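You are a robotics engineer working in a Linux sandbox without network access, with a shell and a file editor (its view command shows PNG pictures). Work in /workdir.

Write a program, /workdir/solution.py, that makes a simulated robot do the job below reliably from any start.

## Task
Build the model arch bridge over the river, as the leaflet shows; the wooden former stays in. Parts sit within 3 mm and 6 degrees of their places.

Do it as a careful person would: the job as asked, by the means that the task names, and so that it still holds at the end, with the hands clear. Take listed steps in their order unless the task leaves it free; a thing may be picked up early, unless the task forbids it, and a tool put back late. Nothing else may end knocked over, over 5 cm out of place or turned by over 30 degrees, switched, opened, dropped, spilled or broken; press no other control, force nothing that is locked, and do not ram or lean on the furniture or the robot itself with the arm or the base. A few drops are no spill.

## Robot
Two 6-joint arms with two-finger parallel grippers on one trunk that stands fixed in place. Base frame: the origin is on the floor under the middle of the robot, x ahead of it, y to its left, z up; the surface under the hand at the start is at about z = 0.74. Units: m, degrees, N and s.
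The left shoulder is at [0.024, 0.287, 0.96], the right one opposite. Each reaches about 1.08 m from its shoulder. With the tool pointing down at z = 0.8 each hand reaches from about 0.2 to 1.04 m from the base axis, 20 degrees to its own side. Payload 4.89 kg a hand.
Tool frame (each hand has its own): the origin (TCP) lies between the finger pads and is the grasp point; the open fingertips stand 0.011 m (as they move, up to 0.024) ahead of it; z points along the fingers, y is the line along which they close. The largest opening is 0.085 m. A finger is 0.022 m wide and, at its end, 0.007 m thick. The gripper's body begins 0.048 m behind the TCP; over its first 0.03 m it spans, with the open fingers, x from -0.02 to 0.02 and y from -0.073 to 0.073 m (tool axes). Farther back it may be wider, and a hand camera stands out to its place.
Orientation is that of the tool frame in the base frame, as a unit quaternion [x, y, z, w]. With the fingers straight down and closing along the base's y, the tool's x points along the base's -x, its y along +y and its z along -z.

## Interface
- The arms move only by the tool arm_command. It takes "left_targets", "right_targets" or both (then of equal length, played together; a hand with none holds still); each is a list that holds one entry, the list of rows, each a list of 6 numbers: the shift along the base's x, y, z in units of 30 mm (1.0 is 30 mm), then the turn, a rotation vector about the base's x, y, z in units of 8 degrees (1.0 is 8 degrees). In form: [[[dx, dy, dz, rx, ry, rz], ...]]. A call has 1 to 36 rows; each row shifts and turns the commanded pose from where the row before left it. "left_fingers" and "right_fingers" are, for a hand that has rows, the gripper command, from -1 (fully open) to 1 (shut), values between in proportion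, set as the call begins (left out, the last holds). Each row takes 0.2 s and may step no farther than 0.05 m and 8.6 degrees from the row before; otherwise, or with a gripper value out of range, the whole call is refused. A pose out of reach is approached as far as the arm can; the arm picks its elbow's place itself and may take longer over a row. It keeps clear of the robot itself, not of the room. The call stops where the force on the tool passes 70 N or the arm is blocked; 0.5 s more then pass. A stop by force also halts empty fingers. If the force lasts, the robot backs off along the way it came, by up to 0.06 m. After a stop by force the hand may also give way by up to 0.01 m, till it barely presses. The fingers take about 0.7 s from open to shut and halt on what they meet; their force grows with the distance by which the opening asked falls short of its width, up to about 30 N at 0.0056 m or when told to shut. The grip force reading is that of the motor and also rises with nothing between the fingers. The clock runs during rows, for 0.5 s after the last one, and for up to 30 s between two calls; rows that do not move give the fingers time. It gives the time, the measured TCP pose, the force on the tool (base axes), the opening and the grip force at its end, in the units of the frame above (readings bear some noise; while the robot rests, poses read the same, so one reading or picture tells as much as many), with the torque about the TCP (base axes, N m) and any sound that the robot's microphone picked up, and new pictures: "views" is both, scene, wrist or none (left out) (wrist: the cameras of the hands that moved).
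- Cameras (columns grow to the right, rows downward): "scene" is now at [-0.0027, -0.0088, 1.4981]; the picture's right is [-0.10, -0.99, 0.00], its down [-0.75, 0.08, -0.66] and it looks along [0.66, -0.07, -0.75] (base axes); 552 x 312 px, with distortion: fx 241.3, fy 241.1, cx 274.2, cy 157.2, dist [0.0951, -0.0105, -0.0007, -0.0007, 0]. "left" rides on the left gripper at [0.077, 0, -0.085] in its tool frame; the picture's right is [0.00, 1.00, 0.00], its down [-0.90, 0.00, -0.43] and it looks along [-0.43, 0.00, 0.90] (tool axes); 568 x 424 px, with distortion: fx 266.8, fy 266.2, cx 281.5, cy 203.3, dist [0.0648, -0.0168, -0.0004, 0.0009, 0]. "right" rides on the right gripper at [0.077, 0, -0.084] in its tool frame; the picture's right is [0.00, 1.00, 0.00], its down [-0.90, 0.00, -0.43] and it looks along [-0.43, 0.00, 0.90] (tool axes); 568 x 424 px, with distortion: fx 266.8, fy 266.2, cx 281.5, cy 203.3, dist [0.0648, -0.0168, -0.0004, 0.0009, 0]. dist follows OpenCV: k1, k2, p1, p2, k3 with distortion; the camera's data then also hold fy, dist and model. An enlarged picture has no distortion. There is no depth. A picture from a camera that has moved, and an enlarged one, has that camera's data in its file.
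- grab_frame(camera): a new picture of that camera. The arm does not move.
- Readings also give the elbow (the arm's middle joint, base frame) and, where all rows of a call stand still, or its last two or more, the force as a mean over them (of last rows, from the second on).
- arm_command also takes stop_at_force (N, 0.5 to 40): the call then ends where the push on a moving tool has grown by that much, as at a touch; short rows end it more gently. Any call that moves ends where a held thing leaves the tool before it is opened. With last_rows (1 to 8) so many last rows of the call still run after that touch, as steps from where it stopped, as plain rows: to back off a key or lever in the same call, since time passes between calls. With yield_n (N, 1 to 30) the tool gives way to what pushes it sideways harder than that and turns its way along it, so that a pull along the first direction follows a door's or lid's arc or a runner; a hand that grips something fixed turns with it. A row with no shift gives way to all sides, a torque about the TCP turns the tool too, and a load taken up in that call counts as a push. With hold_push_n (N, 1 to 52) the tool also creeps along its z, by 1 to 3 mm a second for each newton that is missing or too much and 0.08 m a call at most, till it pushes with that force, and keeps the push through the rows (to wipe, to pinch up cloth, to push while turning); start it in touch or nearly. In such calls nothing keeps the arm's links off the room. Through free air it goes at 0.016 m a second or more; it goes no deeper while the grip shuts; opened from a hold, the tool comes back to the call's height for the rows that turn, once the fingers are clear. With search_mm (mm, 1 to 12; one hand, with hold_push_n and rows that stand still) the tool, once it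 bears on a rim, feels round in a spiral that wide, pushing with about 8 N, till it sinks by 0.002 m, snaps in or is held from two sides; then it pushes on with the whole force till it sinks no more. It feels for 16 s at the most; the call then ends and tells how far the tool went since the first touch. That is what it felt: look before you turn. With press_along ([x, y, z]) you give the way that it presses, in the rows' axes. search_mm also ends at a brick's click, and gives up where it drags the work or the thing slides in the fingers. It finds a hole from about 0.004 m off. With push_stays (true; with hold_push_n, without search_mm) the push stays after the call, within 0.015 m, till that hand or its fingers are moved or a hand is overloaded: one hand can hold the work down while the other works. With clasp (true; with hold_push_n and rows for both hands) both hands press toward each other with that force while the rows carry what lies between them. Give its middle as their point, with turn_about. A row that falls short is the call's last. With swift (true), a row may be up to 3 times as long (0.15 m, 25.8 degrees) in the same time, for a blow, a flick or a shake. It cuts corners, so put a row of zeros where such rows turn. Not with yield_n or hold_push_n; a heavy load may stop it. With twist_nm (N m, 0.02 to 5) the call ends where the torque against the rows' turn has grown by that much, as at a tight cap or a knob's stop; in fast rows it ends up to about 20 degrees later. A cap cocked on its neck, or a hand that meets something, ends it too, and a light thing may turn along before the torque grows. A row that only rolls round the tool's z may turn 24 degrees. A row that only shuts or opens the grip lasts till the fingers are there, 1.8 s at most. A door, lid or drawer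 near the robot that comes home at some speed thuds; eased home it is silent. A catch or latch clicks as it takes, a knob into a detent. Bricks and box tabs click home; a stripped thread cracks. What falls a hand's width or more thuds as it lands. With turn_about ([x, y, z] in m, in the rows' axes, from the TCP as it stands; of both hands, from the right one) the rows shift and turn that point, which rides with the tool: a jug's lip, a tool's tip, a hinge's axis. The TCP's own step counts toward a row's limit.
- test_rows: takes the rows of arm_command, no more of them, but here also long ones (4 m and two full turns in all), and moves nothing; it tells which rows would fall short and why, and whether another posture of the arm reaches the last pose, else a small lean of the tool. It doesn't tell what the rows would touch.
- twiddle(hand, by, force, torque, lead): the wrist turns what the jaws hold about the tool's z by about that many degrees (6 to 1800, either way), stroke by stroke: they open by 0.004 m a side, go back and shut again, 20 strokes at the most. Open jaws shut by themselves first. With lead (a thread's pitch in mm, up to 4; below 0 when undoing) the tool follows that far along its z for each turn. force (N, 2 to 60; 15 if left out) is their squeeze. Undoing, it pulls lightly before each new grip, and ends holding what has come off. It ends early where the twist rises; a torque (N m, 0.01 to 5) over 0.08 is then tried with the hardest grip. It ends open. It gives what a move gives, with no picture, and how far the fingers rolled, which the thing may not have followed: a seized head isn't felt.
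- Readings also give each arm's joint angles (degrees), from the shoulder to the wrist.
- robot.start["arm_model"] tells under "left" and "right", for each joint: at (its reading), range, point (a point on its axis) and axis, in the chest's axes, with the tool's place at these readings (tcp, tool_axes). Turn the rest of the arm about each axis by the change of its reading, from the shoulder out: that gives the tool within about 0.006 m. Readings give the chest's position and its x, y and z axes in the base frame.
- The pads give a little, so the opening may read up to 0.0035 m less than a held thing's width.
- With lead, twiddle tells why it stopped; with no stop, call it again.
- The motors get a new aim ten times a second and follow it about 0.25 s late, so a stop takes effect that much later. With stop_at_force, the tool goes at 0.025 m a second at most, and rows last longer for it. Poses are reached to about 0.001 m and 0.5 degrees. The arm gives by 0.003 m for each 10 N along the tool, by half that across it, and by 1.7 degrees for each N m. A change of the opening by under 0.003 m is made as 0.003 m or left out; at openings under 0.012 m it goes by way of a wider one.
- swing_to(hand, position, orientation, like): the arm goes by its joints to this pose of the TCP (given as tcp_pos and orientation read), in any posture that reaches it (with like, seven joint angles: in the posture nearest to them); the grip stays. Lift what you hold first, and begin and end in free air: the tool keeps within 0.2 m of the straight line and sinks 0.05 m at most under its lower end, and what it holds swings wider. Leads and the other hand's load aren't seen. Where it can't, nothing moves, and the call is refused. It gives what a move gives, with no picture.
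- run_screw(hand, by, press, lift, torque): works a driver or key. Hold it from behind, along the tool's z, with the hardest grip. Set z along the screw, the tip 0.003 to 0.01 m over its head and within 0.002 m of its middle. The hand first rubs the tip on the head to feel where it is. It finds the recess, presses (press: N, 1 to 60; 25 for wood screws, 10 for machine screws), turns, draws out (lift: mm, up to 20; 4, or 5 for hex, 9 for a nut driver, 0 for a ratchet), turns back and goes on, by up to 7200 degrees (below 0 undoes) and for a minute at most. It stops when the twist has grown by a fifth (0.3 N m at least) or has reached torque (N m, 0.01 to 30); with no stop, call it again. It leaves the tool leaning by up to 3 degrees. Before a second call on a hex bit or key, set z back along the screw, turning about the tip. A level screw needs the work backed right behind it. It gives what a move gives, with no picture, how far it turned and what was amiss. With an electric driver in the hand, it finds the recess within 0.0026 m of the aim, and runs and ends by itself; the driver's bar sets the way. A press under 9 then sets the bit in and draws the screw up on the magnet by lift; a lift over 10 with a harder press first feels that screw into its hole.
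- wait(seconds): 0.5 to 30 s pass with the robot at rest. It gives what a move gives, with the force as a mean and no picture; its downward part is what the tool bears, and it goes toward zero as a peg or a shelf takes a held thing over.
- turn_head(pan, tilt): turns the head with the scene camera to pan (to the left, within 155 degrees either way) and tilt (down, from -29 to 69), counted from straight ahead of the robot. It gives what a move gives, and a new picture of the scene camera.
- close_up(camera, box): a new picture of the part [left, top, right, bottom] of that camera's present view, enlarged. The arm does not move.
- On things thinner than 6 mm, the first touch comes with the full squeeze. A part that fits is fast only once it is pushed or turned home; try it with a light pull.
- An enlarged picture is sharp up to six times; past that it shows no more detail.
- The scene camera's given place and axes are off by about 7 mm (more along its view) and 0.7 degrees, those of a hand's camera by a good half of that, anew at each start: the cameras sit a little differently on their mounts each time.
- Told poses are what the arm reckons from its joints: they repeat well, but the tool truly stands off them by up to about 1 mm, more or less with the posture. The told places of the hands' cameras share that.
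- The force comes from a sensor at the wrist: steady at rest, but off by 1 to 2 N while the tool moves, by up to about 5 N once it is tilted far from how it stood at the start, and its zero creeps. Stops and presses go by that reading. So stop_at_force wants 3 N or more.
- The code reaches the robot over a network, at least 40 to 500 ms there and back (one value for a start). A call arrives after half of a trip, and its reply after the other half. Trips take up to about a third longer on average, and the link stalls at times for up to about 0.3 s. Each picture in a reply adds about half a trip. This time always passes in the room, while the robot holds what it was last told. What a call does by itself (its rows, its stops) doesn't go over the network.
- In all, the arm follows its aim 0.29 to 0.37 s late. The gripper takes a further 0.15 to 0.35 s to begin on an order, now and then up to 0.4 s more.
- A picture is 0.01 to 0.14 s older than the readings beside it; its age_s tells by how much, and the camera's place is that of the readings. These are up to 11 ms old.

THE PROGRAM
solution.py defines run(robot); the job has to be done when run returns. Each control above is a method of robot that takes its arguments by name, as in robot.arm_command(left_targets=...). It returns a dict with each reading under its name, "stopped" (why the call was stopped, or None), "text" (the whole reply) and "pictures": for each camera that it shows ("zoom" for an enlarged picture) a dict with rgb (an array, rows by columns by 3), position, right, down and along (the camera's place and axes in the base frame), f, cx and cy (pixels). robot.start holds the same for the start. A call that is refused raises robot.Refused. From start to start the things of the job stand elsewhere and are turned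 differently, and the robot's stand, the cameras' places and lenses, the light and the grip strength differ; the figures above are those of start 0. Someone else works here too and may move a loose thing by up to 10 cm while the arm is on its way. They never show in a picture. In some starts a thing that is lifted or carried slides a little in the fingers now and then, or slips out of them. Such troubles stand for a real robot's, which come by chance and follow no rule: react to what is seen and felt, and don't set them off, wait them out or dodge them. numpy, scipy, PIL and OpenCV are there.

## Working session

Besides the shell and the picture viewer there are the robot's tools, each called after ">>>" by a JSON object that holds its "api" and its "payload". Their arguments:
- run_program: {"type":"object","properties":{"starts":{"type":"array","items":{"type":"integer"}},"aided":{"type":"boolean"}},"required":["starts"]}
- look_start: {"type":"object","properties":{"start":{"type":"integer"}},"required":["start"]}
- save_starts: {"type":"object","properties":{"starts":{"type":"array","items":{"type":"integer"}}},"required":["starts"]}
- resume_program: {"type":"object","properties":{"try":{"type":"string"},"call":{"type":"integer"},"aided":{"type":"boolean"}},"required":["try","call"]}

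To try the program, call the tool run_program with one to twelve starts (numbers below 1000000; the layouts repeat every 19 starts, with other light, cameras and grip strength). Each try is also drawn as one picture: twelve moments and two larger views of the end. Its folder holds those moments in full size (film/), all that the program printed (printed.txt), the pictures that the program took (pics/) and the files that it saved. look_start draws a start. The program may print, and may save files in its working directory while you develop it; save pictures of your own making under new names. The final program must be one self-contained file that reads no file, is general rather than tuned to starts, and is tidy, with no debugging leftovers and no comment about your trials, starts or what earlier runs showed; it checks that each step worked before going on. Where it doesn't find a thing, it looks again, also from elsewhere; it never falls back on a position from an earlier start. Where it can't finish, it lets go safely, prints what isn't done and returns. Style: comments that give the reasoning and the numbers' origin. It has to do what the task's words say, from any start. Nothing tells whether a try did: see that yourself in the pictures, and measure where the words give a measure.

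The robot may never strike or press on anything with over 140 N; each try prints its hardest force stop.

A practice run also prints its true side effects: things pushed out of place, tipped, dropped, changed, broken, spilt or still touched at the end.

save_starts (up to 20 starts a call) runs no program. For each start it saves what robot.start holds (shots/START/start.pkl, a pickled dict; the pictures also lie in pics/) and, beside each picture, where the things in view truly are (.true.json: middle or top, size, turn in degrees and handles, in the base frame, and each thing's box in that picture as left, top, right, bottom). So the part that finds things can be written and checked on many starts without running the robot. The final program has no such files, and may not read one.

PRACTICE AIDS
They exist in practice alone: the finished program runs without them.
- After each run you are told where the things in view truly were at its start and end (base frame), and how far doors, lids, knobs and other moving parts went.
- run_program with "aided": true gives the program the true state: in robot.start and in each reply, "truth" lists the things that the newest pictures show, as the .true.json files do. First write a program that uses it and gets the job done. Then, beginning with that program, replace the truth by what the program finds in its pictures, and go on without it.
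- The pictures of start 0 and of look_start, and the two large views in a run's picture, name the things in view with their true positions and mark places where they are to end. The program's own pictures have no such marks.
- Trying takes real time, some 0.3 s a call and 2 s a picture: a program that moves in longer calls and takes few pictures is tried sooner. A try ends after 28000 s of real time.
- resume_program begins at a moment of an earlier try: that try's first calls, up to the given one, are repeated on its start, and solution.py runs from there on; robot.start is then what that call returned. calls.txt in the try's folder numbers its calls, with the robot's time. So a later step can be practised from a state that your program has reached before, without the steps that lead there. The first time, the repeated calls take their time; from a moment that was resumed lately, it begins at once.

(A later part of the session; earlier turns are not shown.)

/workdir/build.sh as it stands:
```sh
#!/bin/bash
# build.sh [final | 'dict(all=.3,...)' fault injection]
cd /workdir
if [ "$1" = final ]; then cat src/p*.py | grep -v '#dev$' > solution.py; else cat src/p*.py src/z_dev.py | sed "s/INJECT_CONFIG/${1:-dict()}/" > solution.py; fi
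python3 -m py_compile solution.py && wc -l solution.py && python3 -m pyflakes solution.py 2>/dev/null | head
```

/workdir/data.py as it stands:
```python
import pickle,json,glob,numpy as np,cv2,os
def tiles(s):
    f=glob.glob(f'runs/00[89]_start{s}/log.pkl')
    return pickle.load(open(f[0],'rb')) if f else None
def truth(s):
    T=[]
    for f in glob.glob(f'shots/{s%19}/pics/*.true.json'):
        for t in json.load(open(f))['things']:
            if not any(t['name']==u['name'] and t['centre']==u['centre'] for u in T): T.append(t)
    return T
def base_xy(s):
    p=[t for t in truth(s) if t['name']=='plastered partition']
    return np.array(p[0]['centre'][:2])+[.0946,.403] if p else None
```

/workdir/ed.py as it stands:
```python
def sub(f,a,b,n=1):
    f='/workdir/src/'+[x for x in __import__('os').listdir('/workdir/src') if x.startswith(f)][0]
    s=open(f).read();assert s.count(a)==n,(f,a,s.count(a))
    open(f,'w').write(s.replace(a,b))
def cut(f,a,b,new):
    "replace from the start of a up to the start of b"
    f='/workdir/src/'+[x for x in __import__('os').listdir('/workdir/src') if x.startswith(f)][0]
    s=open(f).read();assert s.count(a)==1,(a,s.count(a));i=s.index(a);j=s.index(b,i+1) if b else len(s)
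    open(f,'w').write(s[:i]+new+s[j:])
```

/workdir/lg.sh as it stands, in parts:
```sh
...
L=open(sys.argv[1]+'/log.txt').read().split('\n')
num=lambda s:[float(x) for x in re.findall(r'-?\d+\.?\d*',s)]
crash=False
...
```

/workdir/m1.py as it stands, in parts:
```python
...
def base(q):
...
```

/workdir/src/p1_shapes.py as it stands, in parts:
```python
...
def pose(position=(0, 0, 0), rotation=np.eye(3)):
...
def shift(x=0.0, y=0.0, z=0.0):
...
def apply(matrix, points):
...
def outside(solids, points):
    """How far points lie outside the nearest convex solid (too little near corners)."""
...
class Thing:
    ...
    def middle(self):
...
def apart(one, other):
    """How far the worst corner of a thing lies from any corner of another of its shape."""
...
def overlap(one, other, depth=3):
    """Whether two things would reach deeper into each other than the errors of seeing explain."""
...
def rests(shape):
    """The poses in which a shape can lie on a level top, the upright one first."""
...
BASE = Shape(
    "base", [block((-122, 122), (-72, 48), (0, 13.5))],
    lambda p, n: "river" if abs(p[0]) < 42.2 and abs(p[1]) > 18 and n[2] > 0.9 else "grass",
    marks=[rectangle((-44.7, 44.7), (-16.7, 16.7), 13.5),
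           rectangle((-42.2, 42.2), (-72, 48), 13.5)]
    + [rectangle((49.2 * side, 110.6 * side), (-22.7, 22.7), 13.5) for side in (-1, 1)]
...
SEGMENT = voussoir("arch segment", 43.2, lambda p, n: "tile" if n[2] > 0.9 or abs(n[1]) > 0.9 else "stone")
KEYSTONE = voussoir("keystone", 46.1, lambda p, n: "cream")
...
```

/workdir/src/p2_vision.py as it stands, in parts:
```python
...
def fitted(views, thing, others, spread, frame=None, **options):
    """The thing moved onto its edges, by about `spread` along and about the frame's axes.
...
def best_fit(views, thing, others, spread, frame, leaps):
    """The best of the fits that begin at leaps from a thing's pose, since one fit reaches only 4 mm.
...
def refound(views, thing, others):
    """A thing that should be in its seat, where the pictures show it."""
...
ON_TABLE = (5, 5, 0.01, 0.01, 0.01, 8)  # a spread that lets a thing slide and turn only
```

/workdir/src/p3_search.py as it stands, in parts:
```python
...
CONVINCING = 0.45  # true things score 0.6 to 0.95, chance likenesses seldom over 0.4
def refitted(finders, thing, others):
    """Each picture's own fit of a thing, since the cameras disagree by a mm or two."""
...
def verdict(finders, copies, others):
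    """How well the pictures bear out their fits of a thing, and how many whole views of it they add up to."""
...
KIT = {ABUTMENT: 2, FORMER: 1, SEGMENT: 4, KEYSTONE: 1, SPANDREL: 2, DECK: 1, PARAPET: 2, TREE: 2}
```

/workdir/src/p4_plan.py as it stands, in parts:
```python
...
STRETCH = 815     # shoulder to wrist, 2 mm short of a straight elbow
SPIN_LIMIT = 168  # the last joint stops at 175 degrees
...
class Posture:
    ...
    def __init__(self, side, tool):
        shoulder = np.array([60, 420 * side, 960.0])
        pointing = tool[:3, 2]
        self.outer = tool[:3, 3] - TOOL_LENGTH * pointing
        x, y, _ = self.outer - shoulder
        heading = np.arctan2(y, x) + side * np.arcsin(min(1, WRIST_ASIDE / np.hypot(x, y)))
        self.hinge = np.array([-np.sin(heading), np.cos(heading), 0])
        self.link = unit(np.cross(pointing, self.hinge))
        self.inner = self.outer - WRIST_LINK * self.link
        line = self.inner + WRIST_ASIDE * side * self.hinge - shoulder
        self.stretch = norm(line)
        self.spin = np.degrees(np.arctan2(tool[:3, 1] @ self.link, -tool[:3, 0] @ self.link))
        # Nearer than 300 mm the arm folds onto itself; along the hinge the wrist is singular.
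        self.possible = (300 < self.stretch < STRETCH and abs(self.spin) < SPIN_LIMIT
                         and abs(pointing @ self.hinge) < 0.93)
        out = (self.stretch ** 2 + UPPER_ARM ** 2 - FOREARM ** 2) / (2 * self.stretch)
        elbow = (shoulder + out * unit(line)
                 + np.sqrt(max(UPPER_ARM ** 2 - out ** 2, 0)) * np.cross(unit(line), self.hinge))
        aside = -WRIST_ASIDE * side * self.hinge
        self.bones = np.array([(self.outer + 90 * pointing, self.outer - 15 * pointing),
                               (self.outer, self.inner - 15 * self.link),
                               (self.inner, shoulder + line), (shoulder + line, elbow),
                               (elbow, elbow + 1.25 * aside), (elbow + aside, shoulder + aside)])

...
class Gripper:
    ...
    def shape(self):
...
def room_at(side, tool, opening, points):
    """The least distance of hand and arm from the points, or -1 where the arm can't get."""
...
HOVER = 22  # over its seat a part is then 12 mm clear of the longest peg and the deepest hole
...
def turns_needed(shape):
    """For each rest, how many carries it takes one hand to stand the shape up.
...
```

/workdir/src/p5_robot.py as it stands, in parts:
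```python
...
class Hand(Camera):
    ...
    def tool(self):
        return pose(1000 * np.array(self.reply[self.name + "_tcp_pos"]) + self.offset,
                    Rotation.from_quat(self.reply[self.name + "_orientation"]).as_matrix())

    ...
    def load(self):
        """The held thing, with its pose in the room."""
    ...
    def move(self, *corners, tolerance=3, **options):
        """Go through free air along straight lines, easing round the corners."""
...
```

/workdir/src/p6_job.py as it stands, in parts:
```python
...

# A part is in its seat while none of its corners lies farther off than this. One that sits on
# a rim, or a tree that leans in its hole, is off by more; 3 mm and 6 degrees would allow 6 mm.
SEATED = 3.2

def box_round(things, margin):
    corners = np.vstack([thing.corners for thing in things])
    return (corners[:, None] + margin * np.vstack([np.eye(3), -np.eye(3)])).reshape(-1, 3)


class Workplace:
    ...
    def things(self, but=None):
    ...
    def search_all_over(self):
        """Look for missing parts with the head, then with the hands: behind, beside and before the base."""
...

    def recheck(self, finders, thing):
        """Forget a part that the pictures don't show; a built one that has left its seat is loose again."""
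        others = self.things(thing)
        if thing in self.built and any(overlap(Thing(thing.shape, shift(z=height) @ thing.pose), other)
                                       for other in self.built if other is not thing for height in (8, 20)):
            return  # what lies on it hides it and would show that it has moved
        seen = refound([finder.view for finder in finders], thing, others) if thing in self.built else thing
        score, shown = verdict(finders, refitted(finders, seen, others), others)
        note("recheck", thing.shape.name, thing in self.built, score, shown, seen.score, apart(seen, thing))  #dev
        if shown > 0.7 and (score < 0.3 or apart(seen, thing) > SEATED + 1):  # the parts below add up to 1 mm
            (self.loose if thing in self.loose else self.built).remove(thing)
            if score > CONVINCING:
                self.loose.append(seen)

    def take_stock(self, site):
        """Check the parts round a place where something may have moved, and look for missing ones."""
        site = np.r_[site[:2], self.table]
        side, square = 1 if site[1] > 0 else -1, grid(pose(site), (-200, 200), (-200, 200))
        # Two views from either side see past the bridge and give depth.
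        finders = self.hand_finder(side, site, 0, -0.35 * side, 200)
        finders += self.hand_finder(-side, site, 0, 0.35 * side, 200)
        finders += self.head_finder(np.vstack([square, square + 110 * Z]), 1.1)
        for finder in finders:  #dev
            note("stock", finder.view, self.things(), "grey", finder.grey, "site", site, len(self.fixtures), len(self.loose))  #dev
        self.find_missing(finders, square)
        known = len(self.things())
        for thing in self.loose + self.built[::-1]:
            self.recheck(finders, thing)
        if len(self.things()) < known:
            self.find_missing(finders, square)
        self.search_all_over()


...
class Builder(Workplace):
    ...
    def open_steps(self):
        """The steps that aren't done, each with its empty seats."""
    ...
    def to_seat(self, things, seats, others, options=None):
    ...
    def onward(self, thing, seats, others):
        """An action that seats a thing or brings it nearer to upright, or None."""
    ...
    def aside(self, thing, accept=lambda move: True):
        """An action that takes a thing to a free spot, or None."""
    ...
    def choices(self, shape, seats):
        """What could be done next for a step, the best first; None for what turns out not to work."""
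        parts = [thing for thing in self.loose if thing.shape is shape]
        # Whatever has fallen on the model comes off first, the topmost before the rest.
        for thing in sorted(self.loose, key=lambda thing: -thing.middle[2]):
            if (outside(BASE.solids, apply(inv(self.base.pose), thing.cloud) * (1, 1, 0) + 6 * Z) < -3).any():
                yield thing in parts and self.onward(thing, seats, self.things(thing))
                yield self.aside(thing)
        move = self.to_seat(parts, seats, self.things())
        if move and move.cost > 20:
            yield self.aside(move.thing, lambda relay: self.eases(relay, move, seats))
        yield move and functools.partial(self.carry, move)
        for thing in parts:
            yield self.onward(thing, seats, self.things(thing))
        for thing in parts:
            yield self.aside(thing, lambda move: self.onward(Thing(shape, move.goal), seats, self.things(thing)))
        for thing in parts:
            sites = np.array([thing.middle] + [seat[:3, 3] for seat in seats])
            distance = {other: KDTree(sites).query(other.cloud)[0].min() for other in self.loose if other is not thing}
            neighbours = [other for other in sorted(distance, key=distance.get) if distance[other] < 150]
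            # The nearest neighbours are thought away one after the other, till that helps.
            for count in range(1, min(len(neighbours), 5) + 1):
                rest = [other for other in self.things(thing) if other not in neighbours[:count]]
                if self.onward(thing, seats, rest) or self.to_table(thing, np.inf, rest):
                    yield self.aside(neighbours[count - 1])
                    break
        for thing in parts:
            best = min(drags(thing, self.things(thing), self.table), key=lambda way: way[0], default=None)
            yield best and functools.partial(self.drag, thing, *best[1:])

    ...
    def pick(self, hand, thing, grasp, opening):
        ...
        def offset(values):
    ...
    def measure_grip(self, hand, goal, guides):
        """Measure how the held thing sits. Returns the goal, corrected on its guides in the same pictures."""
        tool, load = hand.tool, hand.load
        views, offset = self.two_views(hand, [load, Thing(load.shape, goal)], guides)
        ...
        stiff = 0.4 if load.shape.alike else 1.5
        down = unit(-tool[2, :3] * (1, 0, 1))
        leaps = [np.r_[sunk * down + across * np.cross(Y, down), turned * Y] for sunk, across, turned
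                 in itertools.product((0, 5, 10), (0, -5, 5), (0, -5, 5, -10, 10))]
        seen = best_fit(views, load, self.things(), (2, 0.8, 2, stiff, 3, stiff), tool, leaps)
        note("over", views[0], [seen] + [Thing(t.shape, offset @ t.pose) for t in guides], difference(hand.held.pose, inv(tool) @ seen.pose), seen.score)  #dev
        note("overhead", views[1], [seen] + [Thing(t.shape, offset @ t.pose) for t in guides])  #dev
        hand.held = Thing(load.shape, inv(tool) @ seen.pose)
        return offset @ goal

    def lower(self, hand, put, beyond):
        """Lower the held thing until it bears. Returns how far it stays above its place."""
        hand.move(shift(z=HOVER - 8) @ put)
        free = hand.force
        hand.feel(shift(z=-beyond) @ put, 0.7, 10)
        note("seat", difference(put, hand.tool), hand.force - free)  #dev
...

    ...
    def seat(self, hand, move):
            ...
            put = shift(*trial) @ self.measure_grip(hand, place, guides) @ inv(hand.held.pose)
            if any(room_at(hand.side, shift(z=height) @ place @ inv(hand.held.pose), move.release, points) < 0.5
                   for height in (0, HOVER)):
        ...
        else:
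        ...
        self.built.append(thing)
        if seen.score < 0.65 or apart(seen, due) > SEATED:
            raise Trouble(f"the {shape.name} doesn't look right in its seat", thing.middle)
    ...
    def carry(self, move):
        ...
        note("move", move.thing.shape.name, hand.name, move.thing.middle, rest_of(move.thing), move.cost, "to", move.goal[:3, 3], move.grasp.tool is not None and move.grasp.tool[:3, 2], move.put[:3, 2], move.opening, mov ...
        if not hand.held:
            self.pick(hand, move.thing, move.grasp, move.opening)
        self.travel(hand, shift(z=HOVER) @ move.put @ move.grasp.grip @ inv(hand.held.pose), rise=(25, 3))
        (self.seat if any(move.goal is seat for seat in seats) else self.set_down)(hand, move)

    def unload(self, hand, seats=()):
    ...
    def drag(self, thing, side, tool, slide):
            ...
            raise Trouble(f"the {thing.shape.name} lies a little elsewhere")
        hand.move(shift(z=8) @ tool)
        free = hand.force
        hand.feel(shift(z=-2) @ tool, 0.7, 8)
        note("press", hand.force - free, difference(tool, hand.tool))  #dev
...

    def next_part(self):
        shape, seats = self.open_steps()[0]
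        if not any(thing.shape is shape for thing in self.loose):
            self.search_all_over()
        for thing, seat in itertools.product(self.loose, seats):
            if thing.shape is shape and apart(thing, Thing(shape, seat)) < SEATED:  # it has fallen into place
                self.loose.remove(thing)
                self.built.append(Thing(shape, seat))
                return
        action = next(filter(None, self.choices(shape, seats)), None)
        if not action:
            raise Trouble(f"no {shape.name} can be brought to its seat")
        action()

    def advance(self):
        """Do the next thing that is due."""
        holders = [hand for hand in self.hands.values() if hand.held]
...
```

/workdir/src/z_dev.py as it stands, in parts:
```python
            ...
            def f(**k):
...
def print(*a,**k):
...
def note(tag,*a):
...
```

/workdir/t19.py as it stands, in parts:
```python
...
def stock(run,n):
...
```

View /workdir/v/o.png

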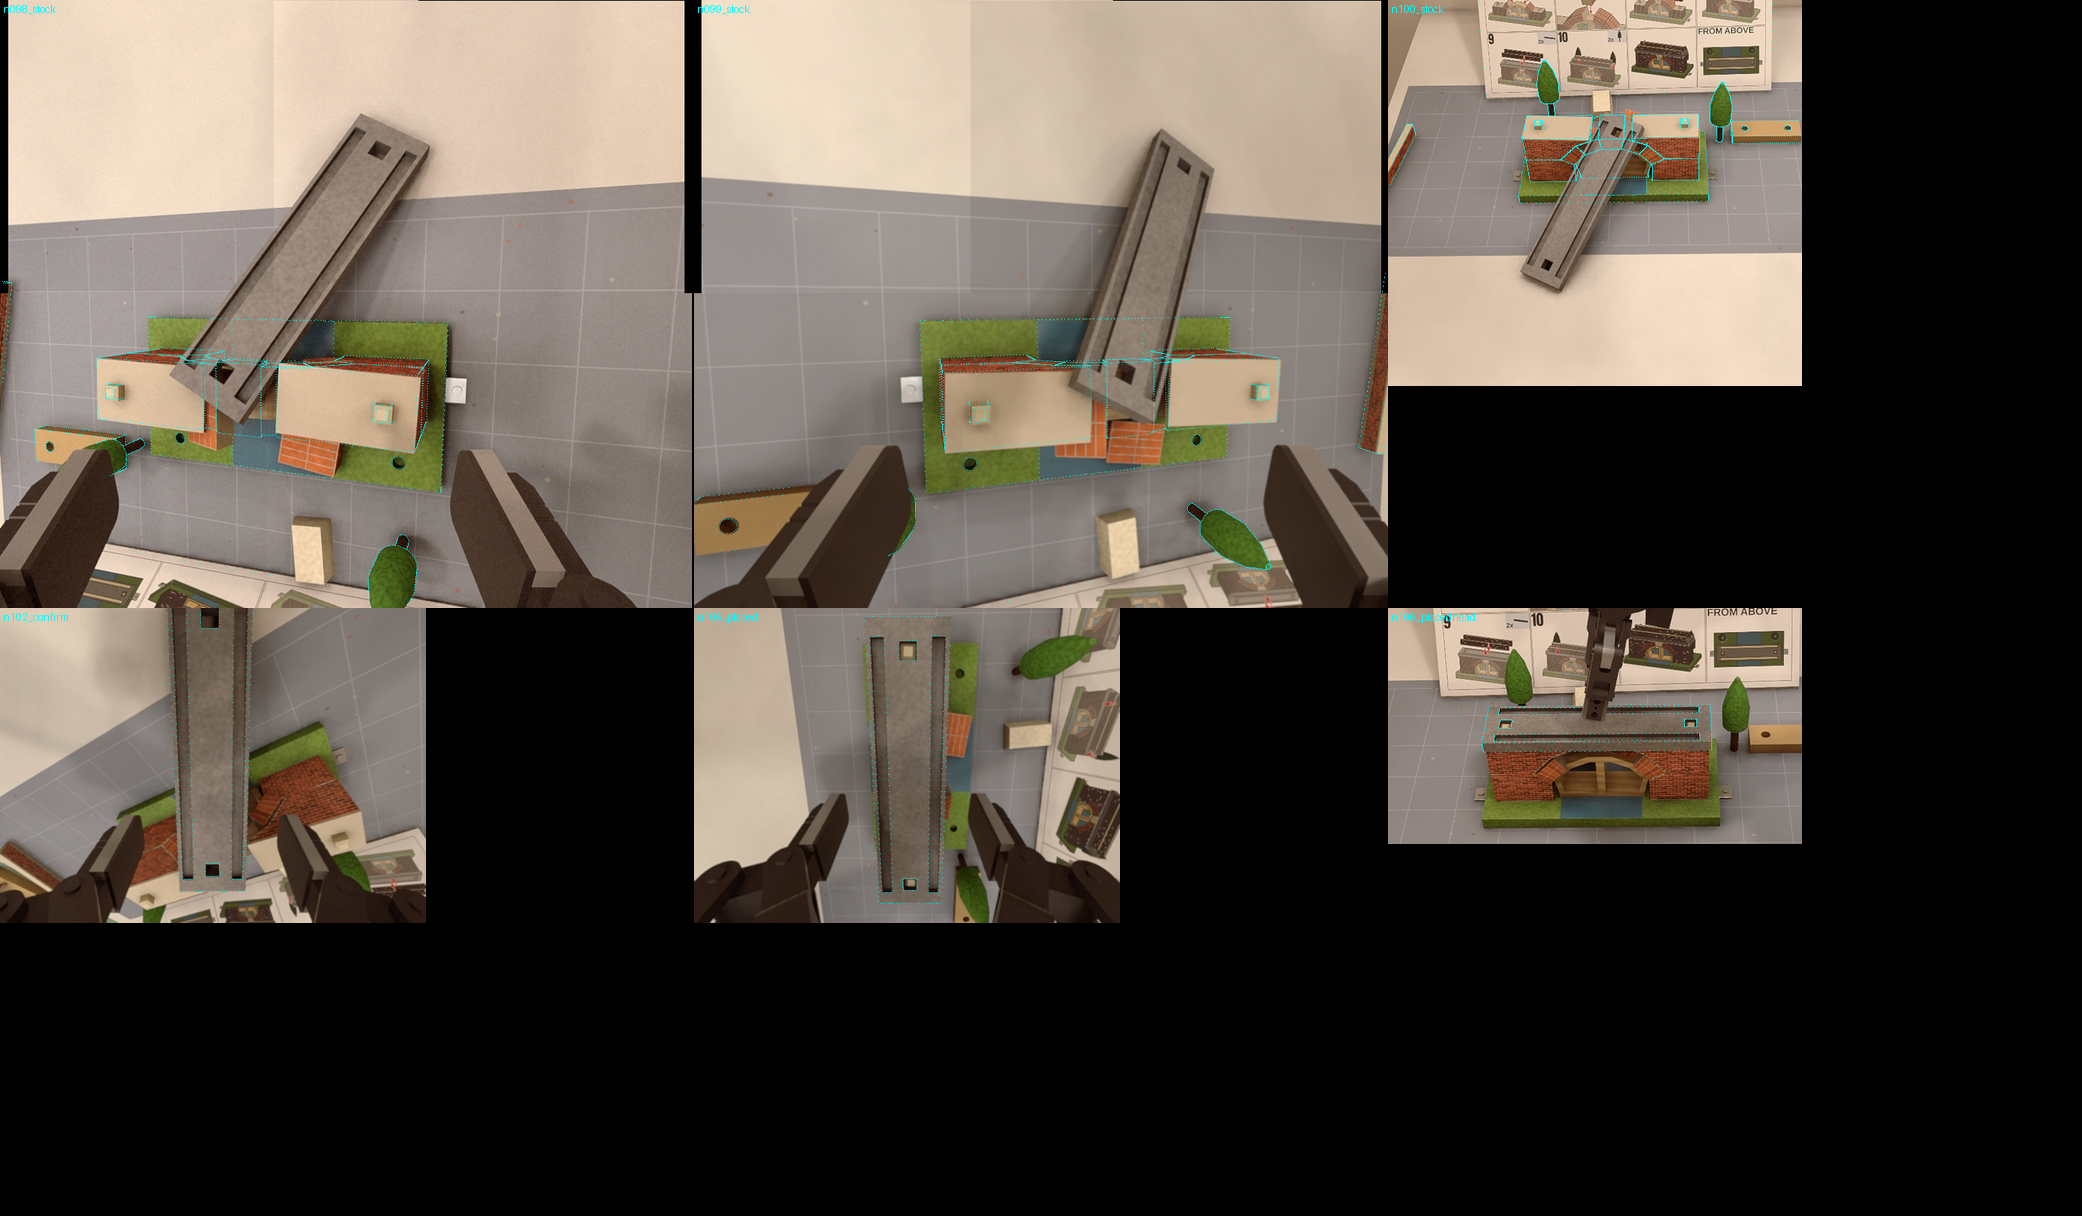

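```bash
cd /workdir && cat > t20.py <<'P'
from t19 import *
from tr import truths
import re
for run in sys.argv[1:]:
    log=open(f'runs/{run}/log.txt').read();ns=[int(x) for x in re.findall(r'stock #(\d+)',log)];tot=0
    for n in [n for n in ns if n-1 not in ns]:
        F,T,site=stock(run,n);e=pickle.load(open(f'runs/{run}/n{n:03d}_stock.pkl','rb'))['extra'];B=T[e[4]+e[5]:];o=[]
        if 'missing #%d'%(n+len(F)) in log: T=T+load(run,n+len(F))[1]
        for t in B:
            O=[x for x in T if x is not t];s,sh=verdict(F,refitted(F,t,O),O);s/=np.sqrt(np.clip(sh,.01,1))
            r=refound([f.view for f in F],t,O);s2,sh2=verdict(F,refitted(F,r,O),O);s2/=np.sqrt(np.clip(sh2,.01,1));tot+=1
            r0=fitted([f.view for f in F],t,O,(1.5,1.5,1,3,3,3),t.pose)
            if sh>.1 and (s<.55 or apart(r,t)>3.6): o.append(f'{t.shape.name[:6]} sh{sh:.2f} s{s:.2f} f{r0.score:.2f}/{apart(r0,t):.1f}>{r.score:.2f}/{apart(r,t):.1f} s{s2:.2f};')
        if o: print(run,n,len(B),*o,flush=True)
    print(run,tot,flush=True)
P
(python3 t20.py 016_start25 016_start23 015_start12 015_start2 > o1.txt 2>&1 & python3 t20.py 016_start26 016_start27 015_start14 015_start18 > o2.txt 2>&1; wait); cat o1.txt o2.txt
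```

```text
016_start25 98 10 abutme sh0.41 s0.60 f0.68/2.6>0.81/5.5 s0.59; arch s sh0.22 s0.81 f0.72/2.8>0.93/4.1 s0.88; arch s sh0.20 s0.57 f0.51/2.3>0.80/4.3 s0.70; arch s sh0.40 s0.47 f0.67/2.8>0.87/14.2 s0.76; arch s sh0.64 s0.15 f0.66/5.2>0.64/12.8 s0.45; keysto sh0.48 s0.16 f0.50/1.1>0.53/5.8 s0.23; spandr sh2.81 s0.77 f0.88/3.9>0.87/3.9 s0.82;
016_start25 127 15 abutme sh0.46 s0.66 f0.83/1.2>0.89/4.8 s0.73; arch s sh0.30 s0.29 f0.65/3.1>0.86/11.3 s0.57; arch s sh0.30 s0.17 f0.62/1.8>0.83/8.6 s0.13; keysto sh0.21 s0.19 f0.51/2.2>0.91/6.9 s0.30; spandr sh0.32 s0.71 f0.85/1.9>0.89/6.9 s0.76;
016_start25 42
016_start23 82 11 arch s sh0.34 s0.59 f0.82/3.3>0.88/6.3 s0.82; arch s sh0.30 s0.80 f0.89/3.9>0.87/3.9 s0.80; spandr sh0.32 s0.76 f0.85/3.3>0.90/5.4 s0.75;
016_start23 106 15 arch s sh0.30 s0.77 f0.80/3.1>0.95/5.8 s0.81; spandr sh0.33 s0.72 f0.84/4.1>0.87/4.7 s0.71;
016_start23 34
015_start12 89 13 spandr sh0.34 s0.61 f0.84/1.6>0.95/4.3 s0.85;
015_start12 102 15 abutme sh0.42 s0.77 f0.86/1.2>0.90/5.0 s0.81; arch s sh0.26 s0.73 f0.85/2.8>0.88/5.4 s0.71;
015_start12 34
015_start2 15
016_start26 117 15 arch s sh0.30 s0.73 f0.72/2.7>0.88/5.1 s0.73; arch s sh0.30 s0.67 f0.75/1.4>0.90/5.0 s0.82;
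016_start26 35
016_start27 131 15 abutme sh0.43 s0.86 f0.77/1.1>0.88/4.5 s0.74; arch s sh0.21 s0.74 f0.75/2.5>0.88/6.3 s0.78; spandr sh0.30 s0.81 f0.86/2.4>0.89/5.8 s0.83; spandr sh0.32 s0.86 f0.74/1.3>0.93/6.7 s0.79;
016_start27 27
015_start14 96 13 arch s sh0.42 s0.82 f0.82/1.6>0.88/4.2 s0.77; arch s sh0.38 s0.68 f0.74/1.2>0.95/11.6 s0.89; arch s sh0.36 s0.72 f0.86/1.6>0.93/8.3 s0.85;
015_start14 114 15 arch s sh0.29 s0.66 f0.70/2.4>0.88/6.8 s0.70; arch s sh0.22 s0.66 f0.76/2.6>0.93/8.8 s0.80; spandr sh0.31 s0.82 f0.80/1.2>0.93/11.4 s0.65;
015_start14 31
015_start18 94 15 arch s sh0.21 s0.80 f0.79/2.8>0.93/5.3 s0.80; spandr sh0.35 s0.79 f0.85/4.5>0.93/5.0 s0.86;
015_start18 15
```

```bash
cd /workdir && sed -n '/missing #29/,/missing #42/p' runs/016_start25/log.txt | grep -vE "guides|recheck|stock|overhead" | sed 's/  */ /g' | cut -c1-150;  sed -n '/move abutment right .563/,/fell short/p' runs/016_start27/log.txt | grep -vE "guides|recheck|stock|overhead"| sed 's/  */ /g' | cut -c1-150; python3 ov.py 016_start25 v/o.png 4 .6 31 32 33 34 35 36 37 38 016_start27:27 016_start27:28 016_start27:29 016_start27:30; python3 - <<'P'
from dv import *
for s in KIT: print(s.name,[( -r[2,:3]).round(2).tolist() for r in rests(s)],turns_needed(s))
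P
```

```text
[102 295s 267r] missing #29 former 0.81 [877. 230. 756.]; [2]
[102 295s 275r] move former left [877.18 229.99 756.46] 2 19.78 to [490.06 306.75 756.46] [ 0.03 0.06 -1. ] [-0.06 -0.03 -1. ] 68.60 73.60
[104 324s 290r] confirm #30 0.86 0.98 [-0.31 -0.13 0.17]
[107 330s 294r] shut 59.60 59.60 [1. 0.1 0.9] [ 0.34 0.65 0.59 -0.18 0.05 -0.09]
[110 338s 307r] over #31 [-0.04 0.41 -0.72 -0.01 0.51 0.22] 0.86
[112 349s 317r] stopped left stopped in row 25 (left hand): the force on the tool changed by as muc [ 0.8 -0.2 -0.2] [474.61 332.07 771.07] 59.60
[112 349s 317r] seat [-0.33 0.11 0.61 -0. -0.05 -0.17] [ 0.3 -0.4 -0.6]
[116 353s 321r] confirm #33 0.79 0.93 [-0.18 -0.07 0.06]
[116 353s 322r] move former left [474.96 332.48 756.46] 2 28.08 to [516.48 356.95 783.58] [-0.48 -0.28 -0.83] [-0.83 -0.1 -0.55] 73.60 73.60
[119 365s 330r] confirm #34 0.80 0.95 [ 0.28 -0.42 -0.16]
[122 372s 334r] shut 59.60 59.60 [ 1.9 -0.9 1.2] [-0.25 0.3 -0.12 0.09 0.19 -0.13]
[128 385s 354r] over #35 [ 1.27 1.89 -0.59 0.16 0.37 -0.74] 0.42
[130 395s 364r] stopped left stopped in row 23 (left hand): the force on the tool changed by as muc [ 3.3 -2.7 -0.4] [525.31 325.27 794.87] 59.90
[130 395s 364r] seat [ 0.62 -1. 2.45 0.18 -0.18 0.12] [ -0.3 -0.1 -18.9]
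[134 400s 368r] confirm #37 0.55 0.62 [ 1.49 -2.16 -1. ]
[134 400s 368r] move former left [517.45 325.44 788.7 ] 5 10.22 to [755.96 69.72 750.46] [ 0.01 0.41 -0.91] [-0. -0.83 -0.56] 46 46
[139 414s 377r] confirm #38 0.40 0.40 [ 0.35 -0.19 0.23]
[139 414s 377r] TROUBLE the former isn't where it was thought to be
[156 448s 414r] missing #42 former 0.89 [513. 326. 789.]; [1]
[113 322s 286r] move abutment right [563.5 230.34 761.96] 3 29.12 to [474.66 219.27 740.05] [ 0.41 -0.38 -0.83] [ 0.83 -0. -0.56] 74.40 74.40
[118 344s 301r] confirm #30 0.09 0.20 [3.7 1.81 3.52]
[118 344s 301r] TROUBLE the abutment isn't where it was thought to be
[138 386s 344r] missing #34 abutment 0.78 [492. 275. 762.]; [3]
[138 386s 345r] move abutment right [491.86 274.51 761.96] 3 28.82 to [474.66 219.27 740.05] [ 0.44 -0.35 -0.83] [ 0.72 -0.41 -0.56] 74.40 74.40
[143 414s 362r] confirm #35 0.69 0.97 [0.89 0.85 0.29]
[146 421s 367r] shut 60.30 60.40 [-2.1 1. 0.2] [-0.22 0.15 -0.61 0.05 0.03 -0.07]
[150 431s 378r] TROUBLE the right arm fell short by [ 2.2 5.5 19. 14.4 -6. -11.3]
abutment [[-0.0, -0.0, -1.0], [-1.0, -0.0, -0.0], [-0.29, -0.0, 0.96], [-0.0, -1.0, -0.0], [-0.0, 1.0, -0.0], [1.0, -0.0, -0.0]] [0, 1, 2, 1, 1, 1]
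former [[-0.0, -0.0, -1.0], [-0.99, -0.0, -0.17], [-0.0, -1.0, -0.0], [-0.0, -0.0, 1.0], [-0.0, 1.0, -0.0], [0.99, -0.0, -0.17]] [0, 1, 2, 2, 2, 1]
arch segment [[-0.0, -0.0, -1.0], [-0.98, -0.0, -0.21], [-0.0, -1.0, -0.0], [-0.0, -0.0, 1.0], [-0.0, 1.0, -0.0], [0.98, -0.0, -0.21]] [0, 1, 1, 2, 1, 1]
keystone [[-0.0, -0.0, -1.0], [-0.98, -0.0, -0.21], [-0.0, -1.0, -0.0], [-0.0, -0.0, 1.0], [-0.0, 1.0, -0.0], [0.98, -0.0, -0.21]] [0, 1, 1, 2, 1, 1]
spandrel [[-0.0, -0.0, -1.0], [-0.63, -0.0, -0.78], [-0.14, -0.0, 0.99], [-0.0, -1.0, -0.0], [-0.0, -0.43, 0.9], [-0.0, 0.43, 0.9], [-0.0, 1.0, -0.0], [1.0, -0.0, -0.0]] [0, 1, 2, 2, 2, 2, 2, 1]
deck [[-0.0, -0.0, -1.0], [-0.0, -1.0, -0.0], [-0.0, -0.0, 1.0], [-0.0, 1.0, -0.0]] [0, inf, inf, inf]
parapet [[-0.0, -0.0, -1.0], [-0.0, -1.0, -0.0], [-0.0, -0.0, 1.0], [-0.0, 1.0, -0.0]] [0, inf, inf, inf]
tree [[-0.0, -0.0, -1.0], [0.99, 0.13, -0.04]] [0, 1]
```

View /workdir/v/o.png

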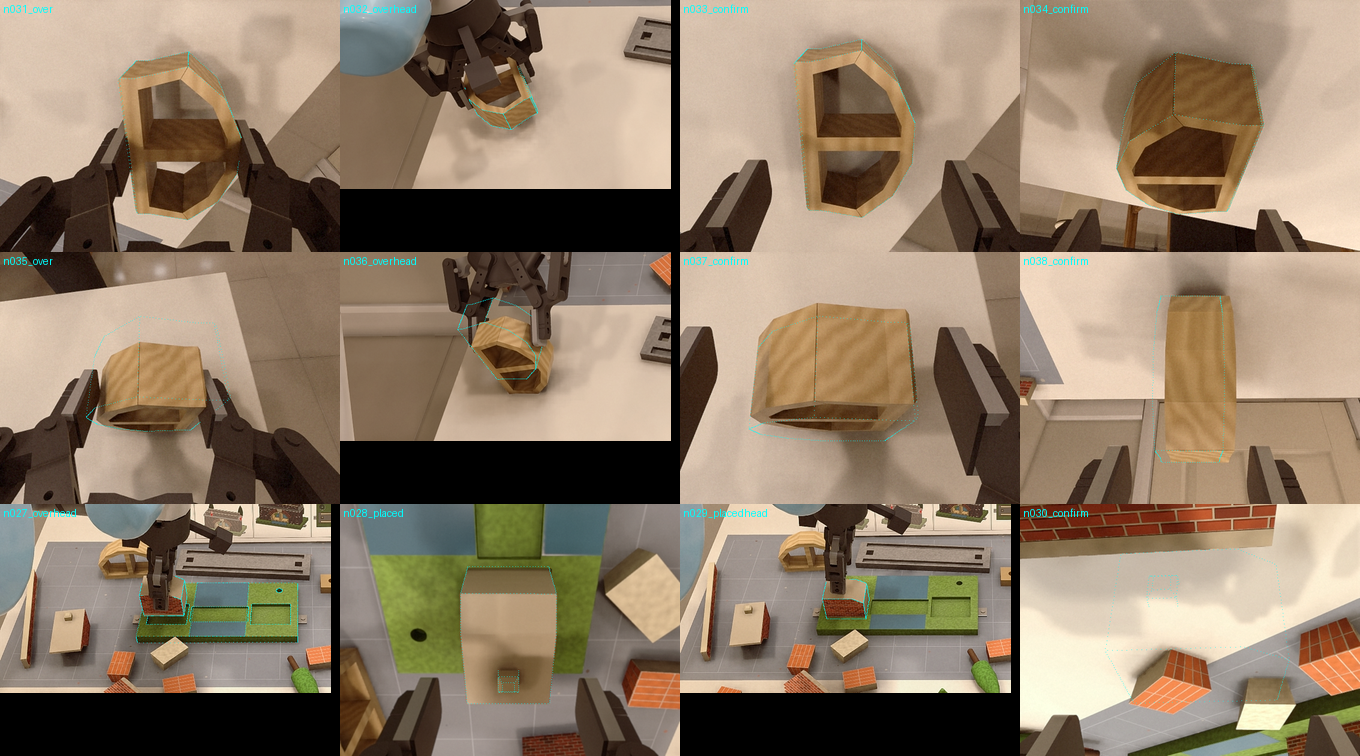

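```bash
cd /workdir && python3 - <<'P'
import re,glob,numpy as np,collections,pickle
D=collections.defaultdict(list)
for f in glob.glob('runs/01[56]*/log.txt'):
    for l in open(f):
        w=l.split('] ',1)[-1]
        if w.startswith('move '): name=w[5:9]
        n=[float(x) for x in re.findall(r'-?\d+\.?\d*',w)]
        if w.startswith('placed #') and n[2]<8: D[name].append(n[1:6])
for k,v in D.items():
    v=np.array(v);print(k,len(v),'score min %.2f'%v[:,0].min(),'apart max %.1f'%v[:,1].max(),'mid mean',v[:,2:].mean(0).round(2),'max %.1f'%np.linalg.norm(v[:,2:],axis=1).max())
print(min(pickle.load(open(f,'rb'))[s+'_tcp_pos'][0] for f in glob.glob('shots/*/start.pkl') for s in('left','right')))
from ed import *
sub('p4','''        # Nearer than 300 mm the arm folds onto itself; along the hinge the wrist is singular.
        self.possible = (300 < self.stretch < STRETCH and abs(self.spin) < SPIN_LIMIT
                         and abs(pointing @ self.hinge) < 0.93)''','''        # Nearer than 300 mm the arm folds onto itself; along the hinge the wrist is singular.
        # The wrist also has to keep off the trunk and the other arm's shoulder.
        self.possible = (300 < self.stretch < STRETCH and abs(self.spin) < SPIN_LIMIT
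                         and abs(pointing @ self.hinge) < 0.93
                         and self.outer[0] > 270 and norm(self.outer - shoulder * (1, -1, 1)) > 340)''')
cut('p6','# A part is in its seat while none','def box_round','''def in_seat(seen, due, slack=0.0):
    """Whether a part lies in its seat, with a margin to the task's 3 mm and 6 degrees.

    A part on a pocket's rim, or a tree that leans in its hole, has a corner over
    4.5 mm off. The wedges have no pockets and can be off by any amount.
    """
    wedge = seen.shape in (SEGMENT, KEYSTONE)
    return apart(seen, due) < 3.2 + slack and not (wedge and norm(seen.middle - due.middle) > 2.4)


''')
cut('p6','    def recheck(self','    def take_stock','''    def on_model(self, thing):
        footprint = apply(inv(self.base.pose), thing.cloud) * (1, 1, 0) + 6 * Z
        return (outside(BASE.solids, footprint) < -3).any()

    def recheck(self, finders, thing):
        """Forget a part that the pictures don't show; a built one that has left its seat is loose again."""
        others, views, seen = self.things(thing), [finder.view for finder in finders], thing
        built = thing in self.built
        # Too little shows of a covered part to fit it, but enough to tell whether it is there.
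        if not any(overlap(Thing(thing.shape, shift(z=height) @ thing.pose), other)
                   for other in others for height in (10, 20)):
            seen = refound(views, thing, others) if built else fitted(views, thing, others, ON_TABLE)
        score, shown = verdict(finders, refitted(finders, seen, others), others)
        score /= np.sqrt(np.clip(shown, 0.01, 1))
        note("recheck", thing.shape.name, built, score, shown, seen.score, apart(seen, thing), norm(seen.middle - thing.middle))  #dev
        if shown < (0.15 if built else 0.7):
            return
        # The parts under a built one add up to 1 mm to its offset.
        if score < CONVINCING or not (built and (shown < 0.7 or in_seat(seen, thing, slack=1))):
            (self.built if built else self.loose).remove(thing)
            if score >= CONVINCING:
                self.loose.append(seen)

''')
cut('p6','        # Whatever has fallen on the model comes off first','        move = self.to_seat(parts, seats, self.things())','''        # Whatever lies on the model comes off first, the topmost before the rest.
        for thing in sorted(filter(self.on_model, self.loose), key=lambda thing: -thing.middle[2]):
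            if thing in parts and any(apart(thing, Thing(shape, seat)) < 15 for seat in seats):
                yield self.onward(thing, seats, self.things(thing))
            yield self.aside(thing)
''')
sub('p6','''        if not hand.held:
            self.pick(hand, move.thing, move.grasp, move.opening)
''','''        if not hand.held:
            self.pick(hand, move.thing, move.grasp, move.opening)
            if self.on_model(move.thing):
                self.sites.append(self.base.middle)  # it may have hidden some damage
''')
sub('p6','apart(seen, due) > SEATED:','not in_seat(seen, due):')
cut('p6','    def next_part(self):','        action = next(filter','''    def next_part(self):
        shape, seats = self.open_steps()[0]
        # If a part has been knocked out, those of the later steps come off again. The trees stand clear.
        order = [seat for _, step in self.steps[:-1] for seat in step]
        for thing in self.built[:]:
            if any(thing.pose is seat for seat in later):
                self.built.remove(thing)
                self.loose.append(Thing(thing.shape, thing.pose.copy()))
        if not any(thing.shape is shape for thing in self.loose):
            self.search_all_over()
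        for thing, seat in itertools.product(self.loose, seats):
            if thing.shape is shape and in_seat(thing, Thing(shape, seat)):  # it has fallen into place
                self.loose.remove(thing)
                self.built.append(Thing(shape, seat))
                return
''')
sub('p6','''        order = [seat for _, step in self.steps[:-1] for seat in step]
''','''        number = next(k for k, (_, step) in enumerate(self.steps) if any(seat is seats[0] for seat in step))
        later = [seat for _, step in self.steps[number + 1:-1] for seat in step]
''')
cut('p6','''        leaps = [np.r_[sunk * down''','''        note("over"''','''        seen = load
        for far in (1, 2):
            leaps = [far * np.r_[sunk * down + across * np.cross(Y, down), turned * Y] for sunk, across, turned
                     in itertools.product((0, 5, 10), (0, -5, 5), (0, -5, 5, -10, 10))]
            if seen.score < 0.72:
                seen = max(seen, best_fit(views, load, self.things(), (2, 0.8, 2, stiff, 3, stiff), tool, leaps),
                           key=lambda thing: thing.score)
''')
sub('p6','''        hand.held = Thing(load.shape, inv(tool) @ seen.pose)
''','''        hand.held = Thing(load.shape, inv(tool) @ seen.pose, seen.score)
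''')
sub('p6','''            if any(room_at(hand.side, shift(z=height)''','''            if hand.held.score < 0.55 or any(room_at(hand.side, shift(z=height)''')
sub('p6','''        hand.move(shift(z=HOVER - 8) @ put)
        free = hand.force
''','''        hand.move(shift(z=HOVER - 8) @ put, stop_at_force=12)
        free = hand.force  #dev
''')
sub('p6','''        hand.move(shift(z=8) @ tool)
        free = hand.force
''','''        hand.move(shift(z=8) @ tool)
        free = hand.force  #dev
''')
P
grep -n "SEATED" src/*.py; ./build.sh
```

```text
abut 16 score min 0.89 apart max 1.2 mid mean [ 0.22  0.09 -0.47] max 0.9
form 7 score min 0.91 apart max 1.3 mid mean [ 0.12 -0.13  0.37] max 0.8
arch 31 score min 0.84 apart max 2.1 mid mean [ 0.28 -0.05 -0.52] max 1.4
keys 7 score min 0.97 apart max 0.9 mid mean [-0.2  -0.05 -0.02] max 0.8
span 16 score min 0.84 apart max 2.2 mid mean [ 0.34 -0.05 -0.12] max 1.0
deck 8 score min 0.90 apart max 1.8 mid mean [ 0.11  0.14 -0.19] max 1.2
para 15 score min 0.83 apart max 2.4 mid mean [ 0.44  0.06 -0.11] max 1.4
tree 16 score min 0.88 apart max 2.6 mid mean [-0.19 -0.11 -0.19] max 1.3
0.502
2116 solution.py
```

```bash
cd /workdir && ls && cat build.sh && wc -l src/*.py solution.py
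```

```text
__pycache__
body.py
build.sh
cal0.pkl
cams.pkl
data.py
devlib.py
dv.py
ed.py
kin.py
leaf.pkl
lg.sh
m1.py
m2.py
meas.py
mont.py
mount0.pkl
o1.txt
o2.txt
ov.py
pics
runs
shots
solution.py
src
start0
t1.py
t10.py
t11.py
t12.py
t13.py
t14.py
t15.py
t16.py
t17.py
t18.py
t19.py
t2.py
t20.py
t3.py
t4.py
t5.py
t6.py
t7.py
t8.py
t9.py
tr.py
v
vw.py
#!/bin/bash
# build.sh [final | 'dict(all=.3,...)' fault injection]
cd /workdir
if [ "$1" = final ]; then cat src/p*.py | grep -v '#dev$' > solution.py; else cat src/p*.py src/z_dev.py | sed "s/INJECT_CONFIG/${1:-dict()}/" > solution.py; fi
python3 -m py_compile solution.py && wc -l solution.py && python3 -m pyflakes solution.py 2>/dev/null | head
   382 src/p1_shapes.py
   183 src/p2_vision.py
   284 src/p3_search.py
   423 src/p4_plan.py
   174 src/p5_robot.py
   622 src/p6_job.py
    48 src/z_dev.py
  2116 solution.py
  4232 total
```

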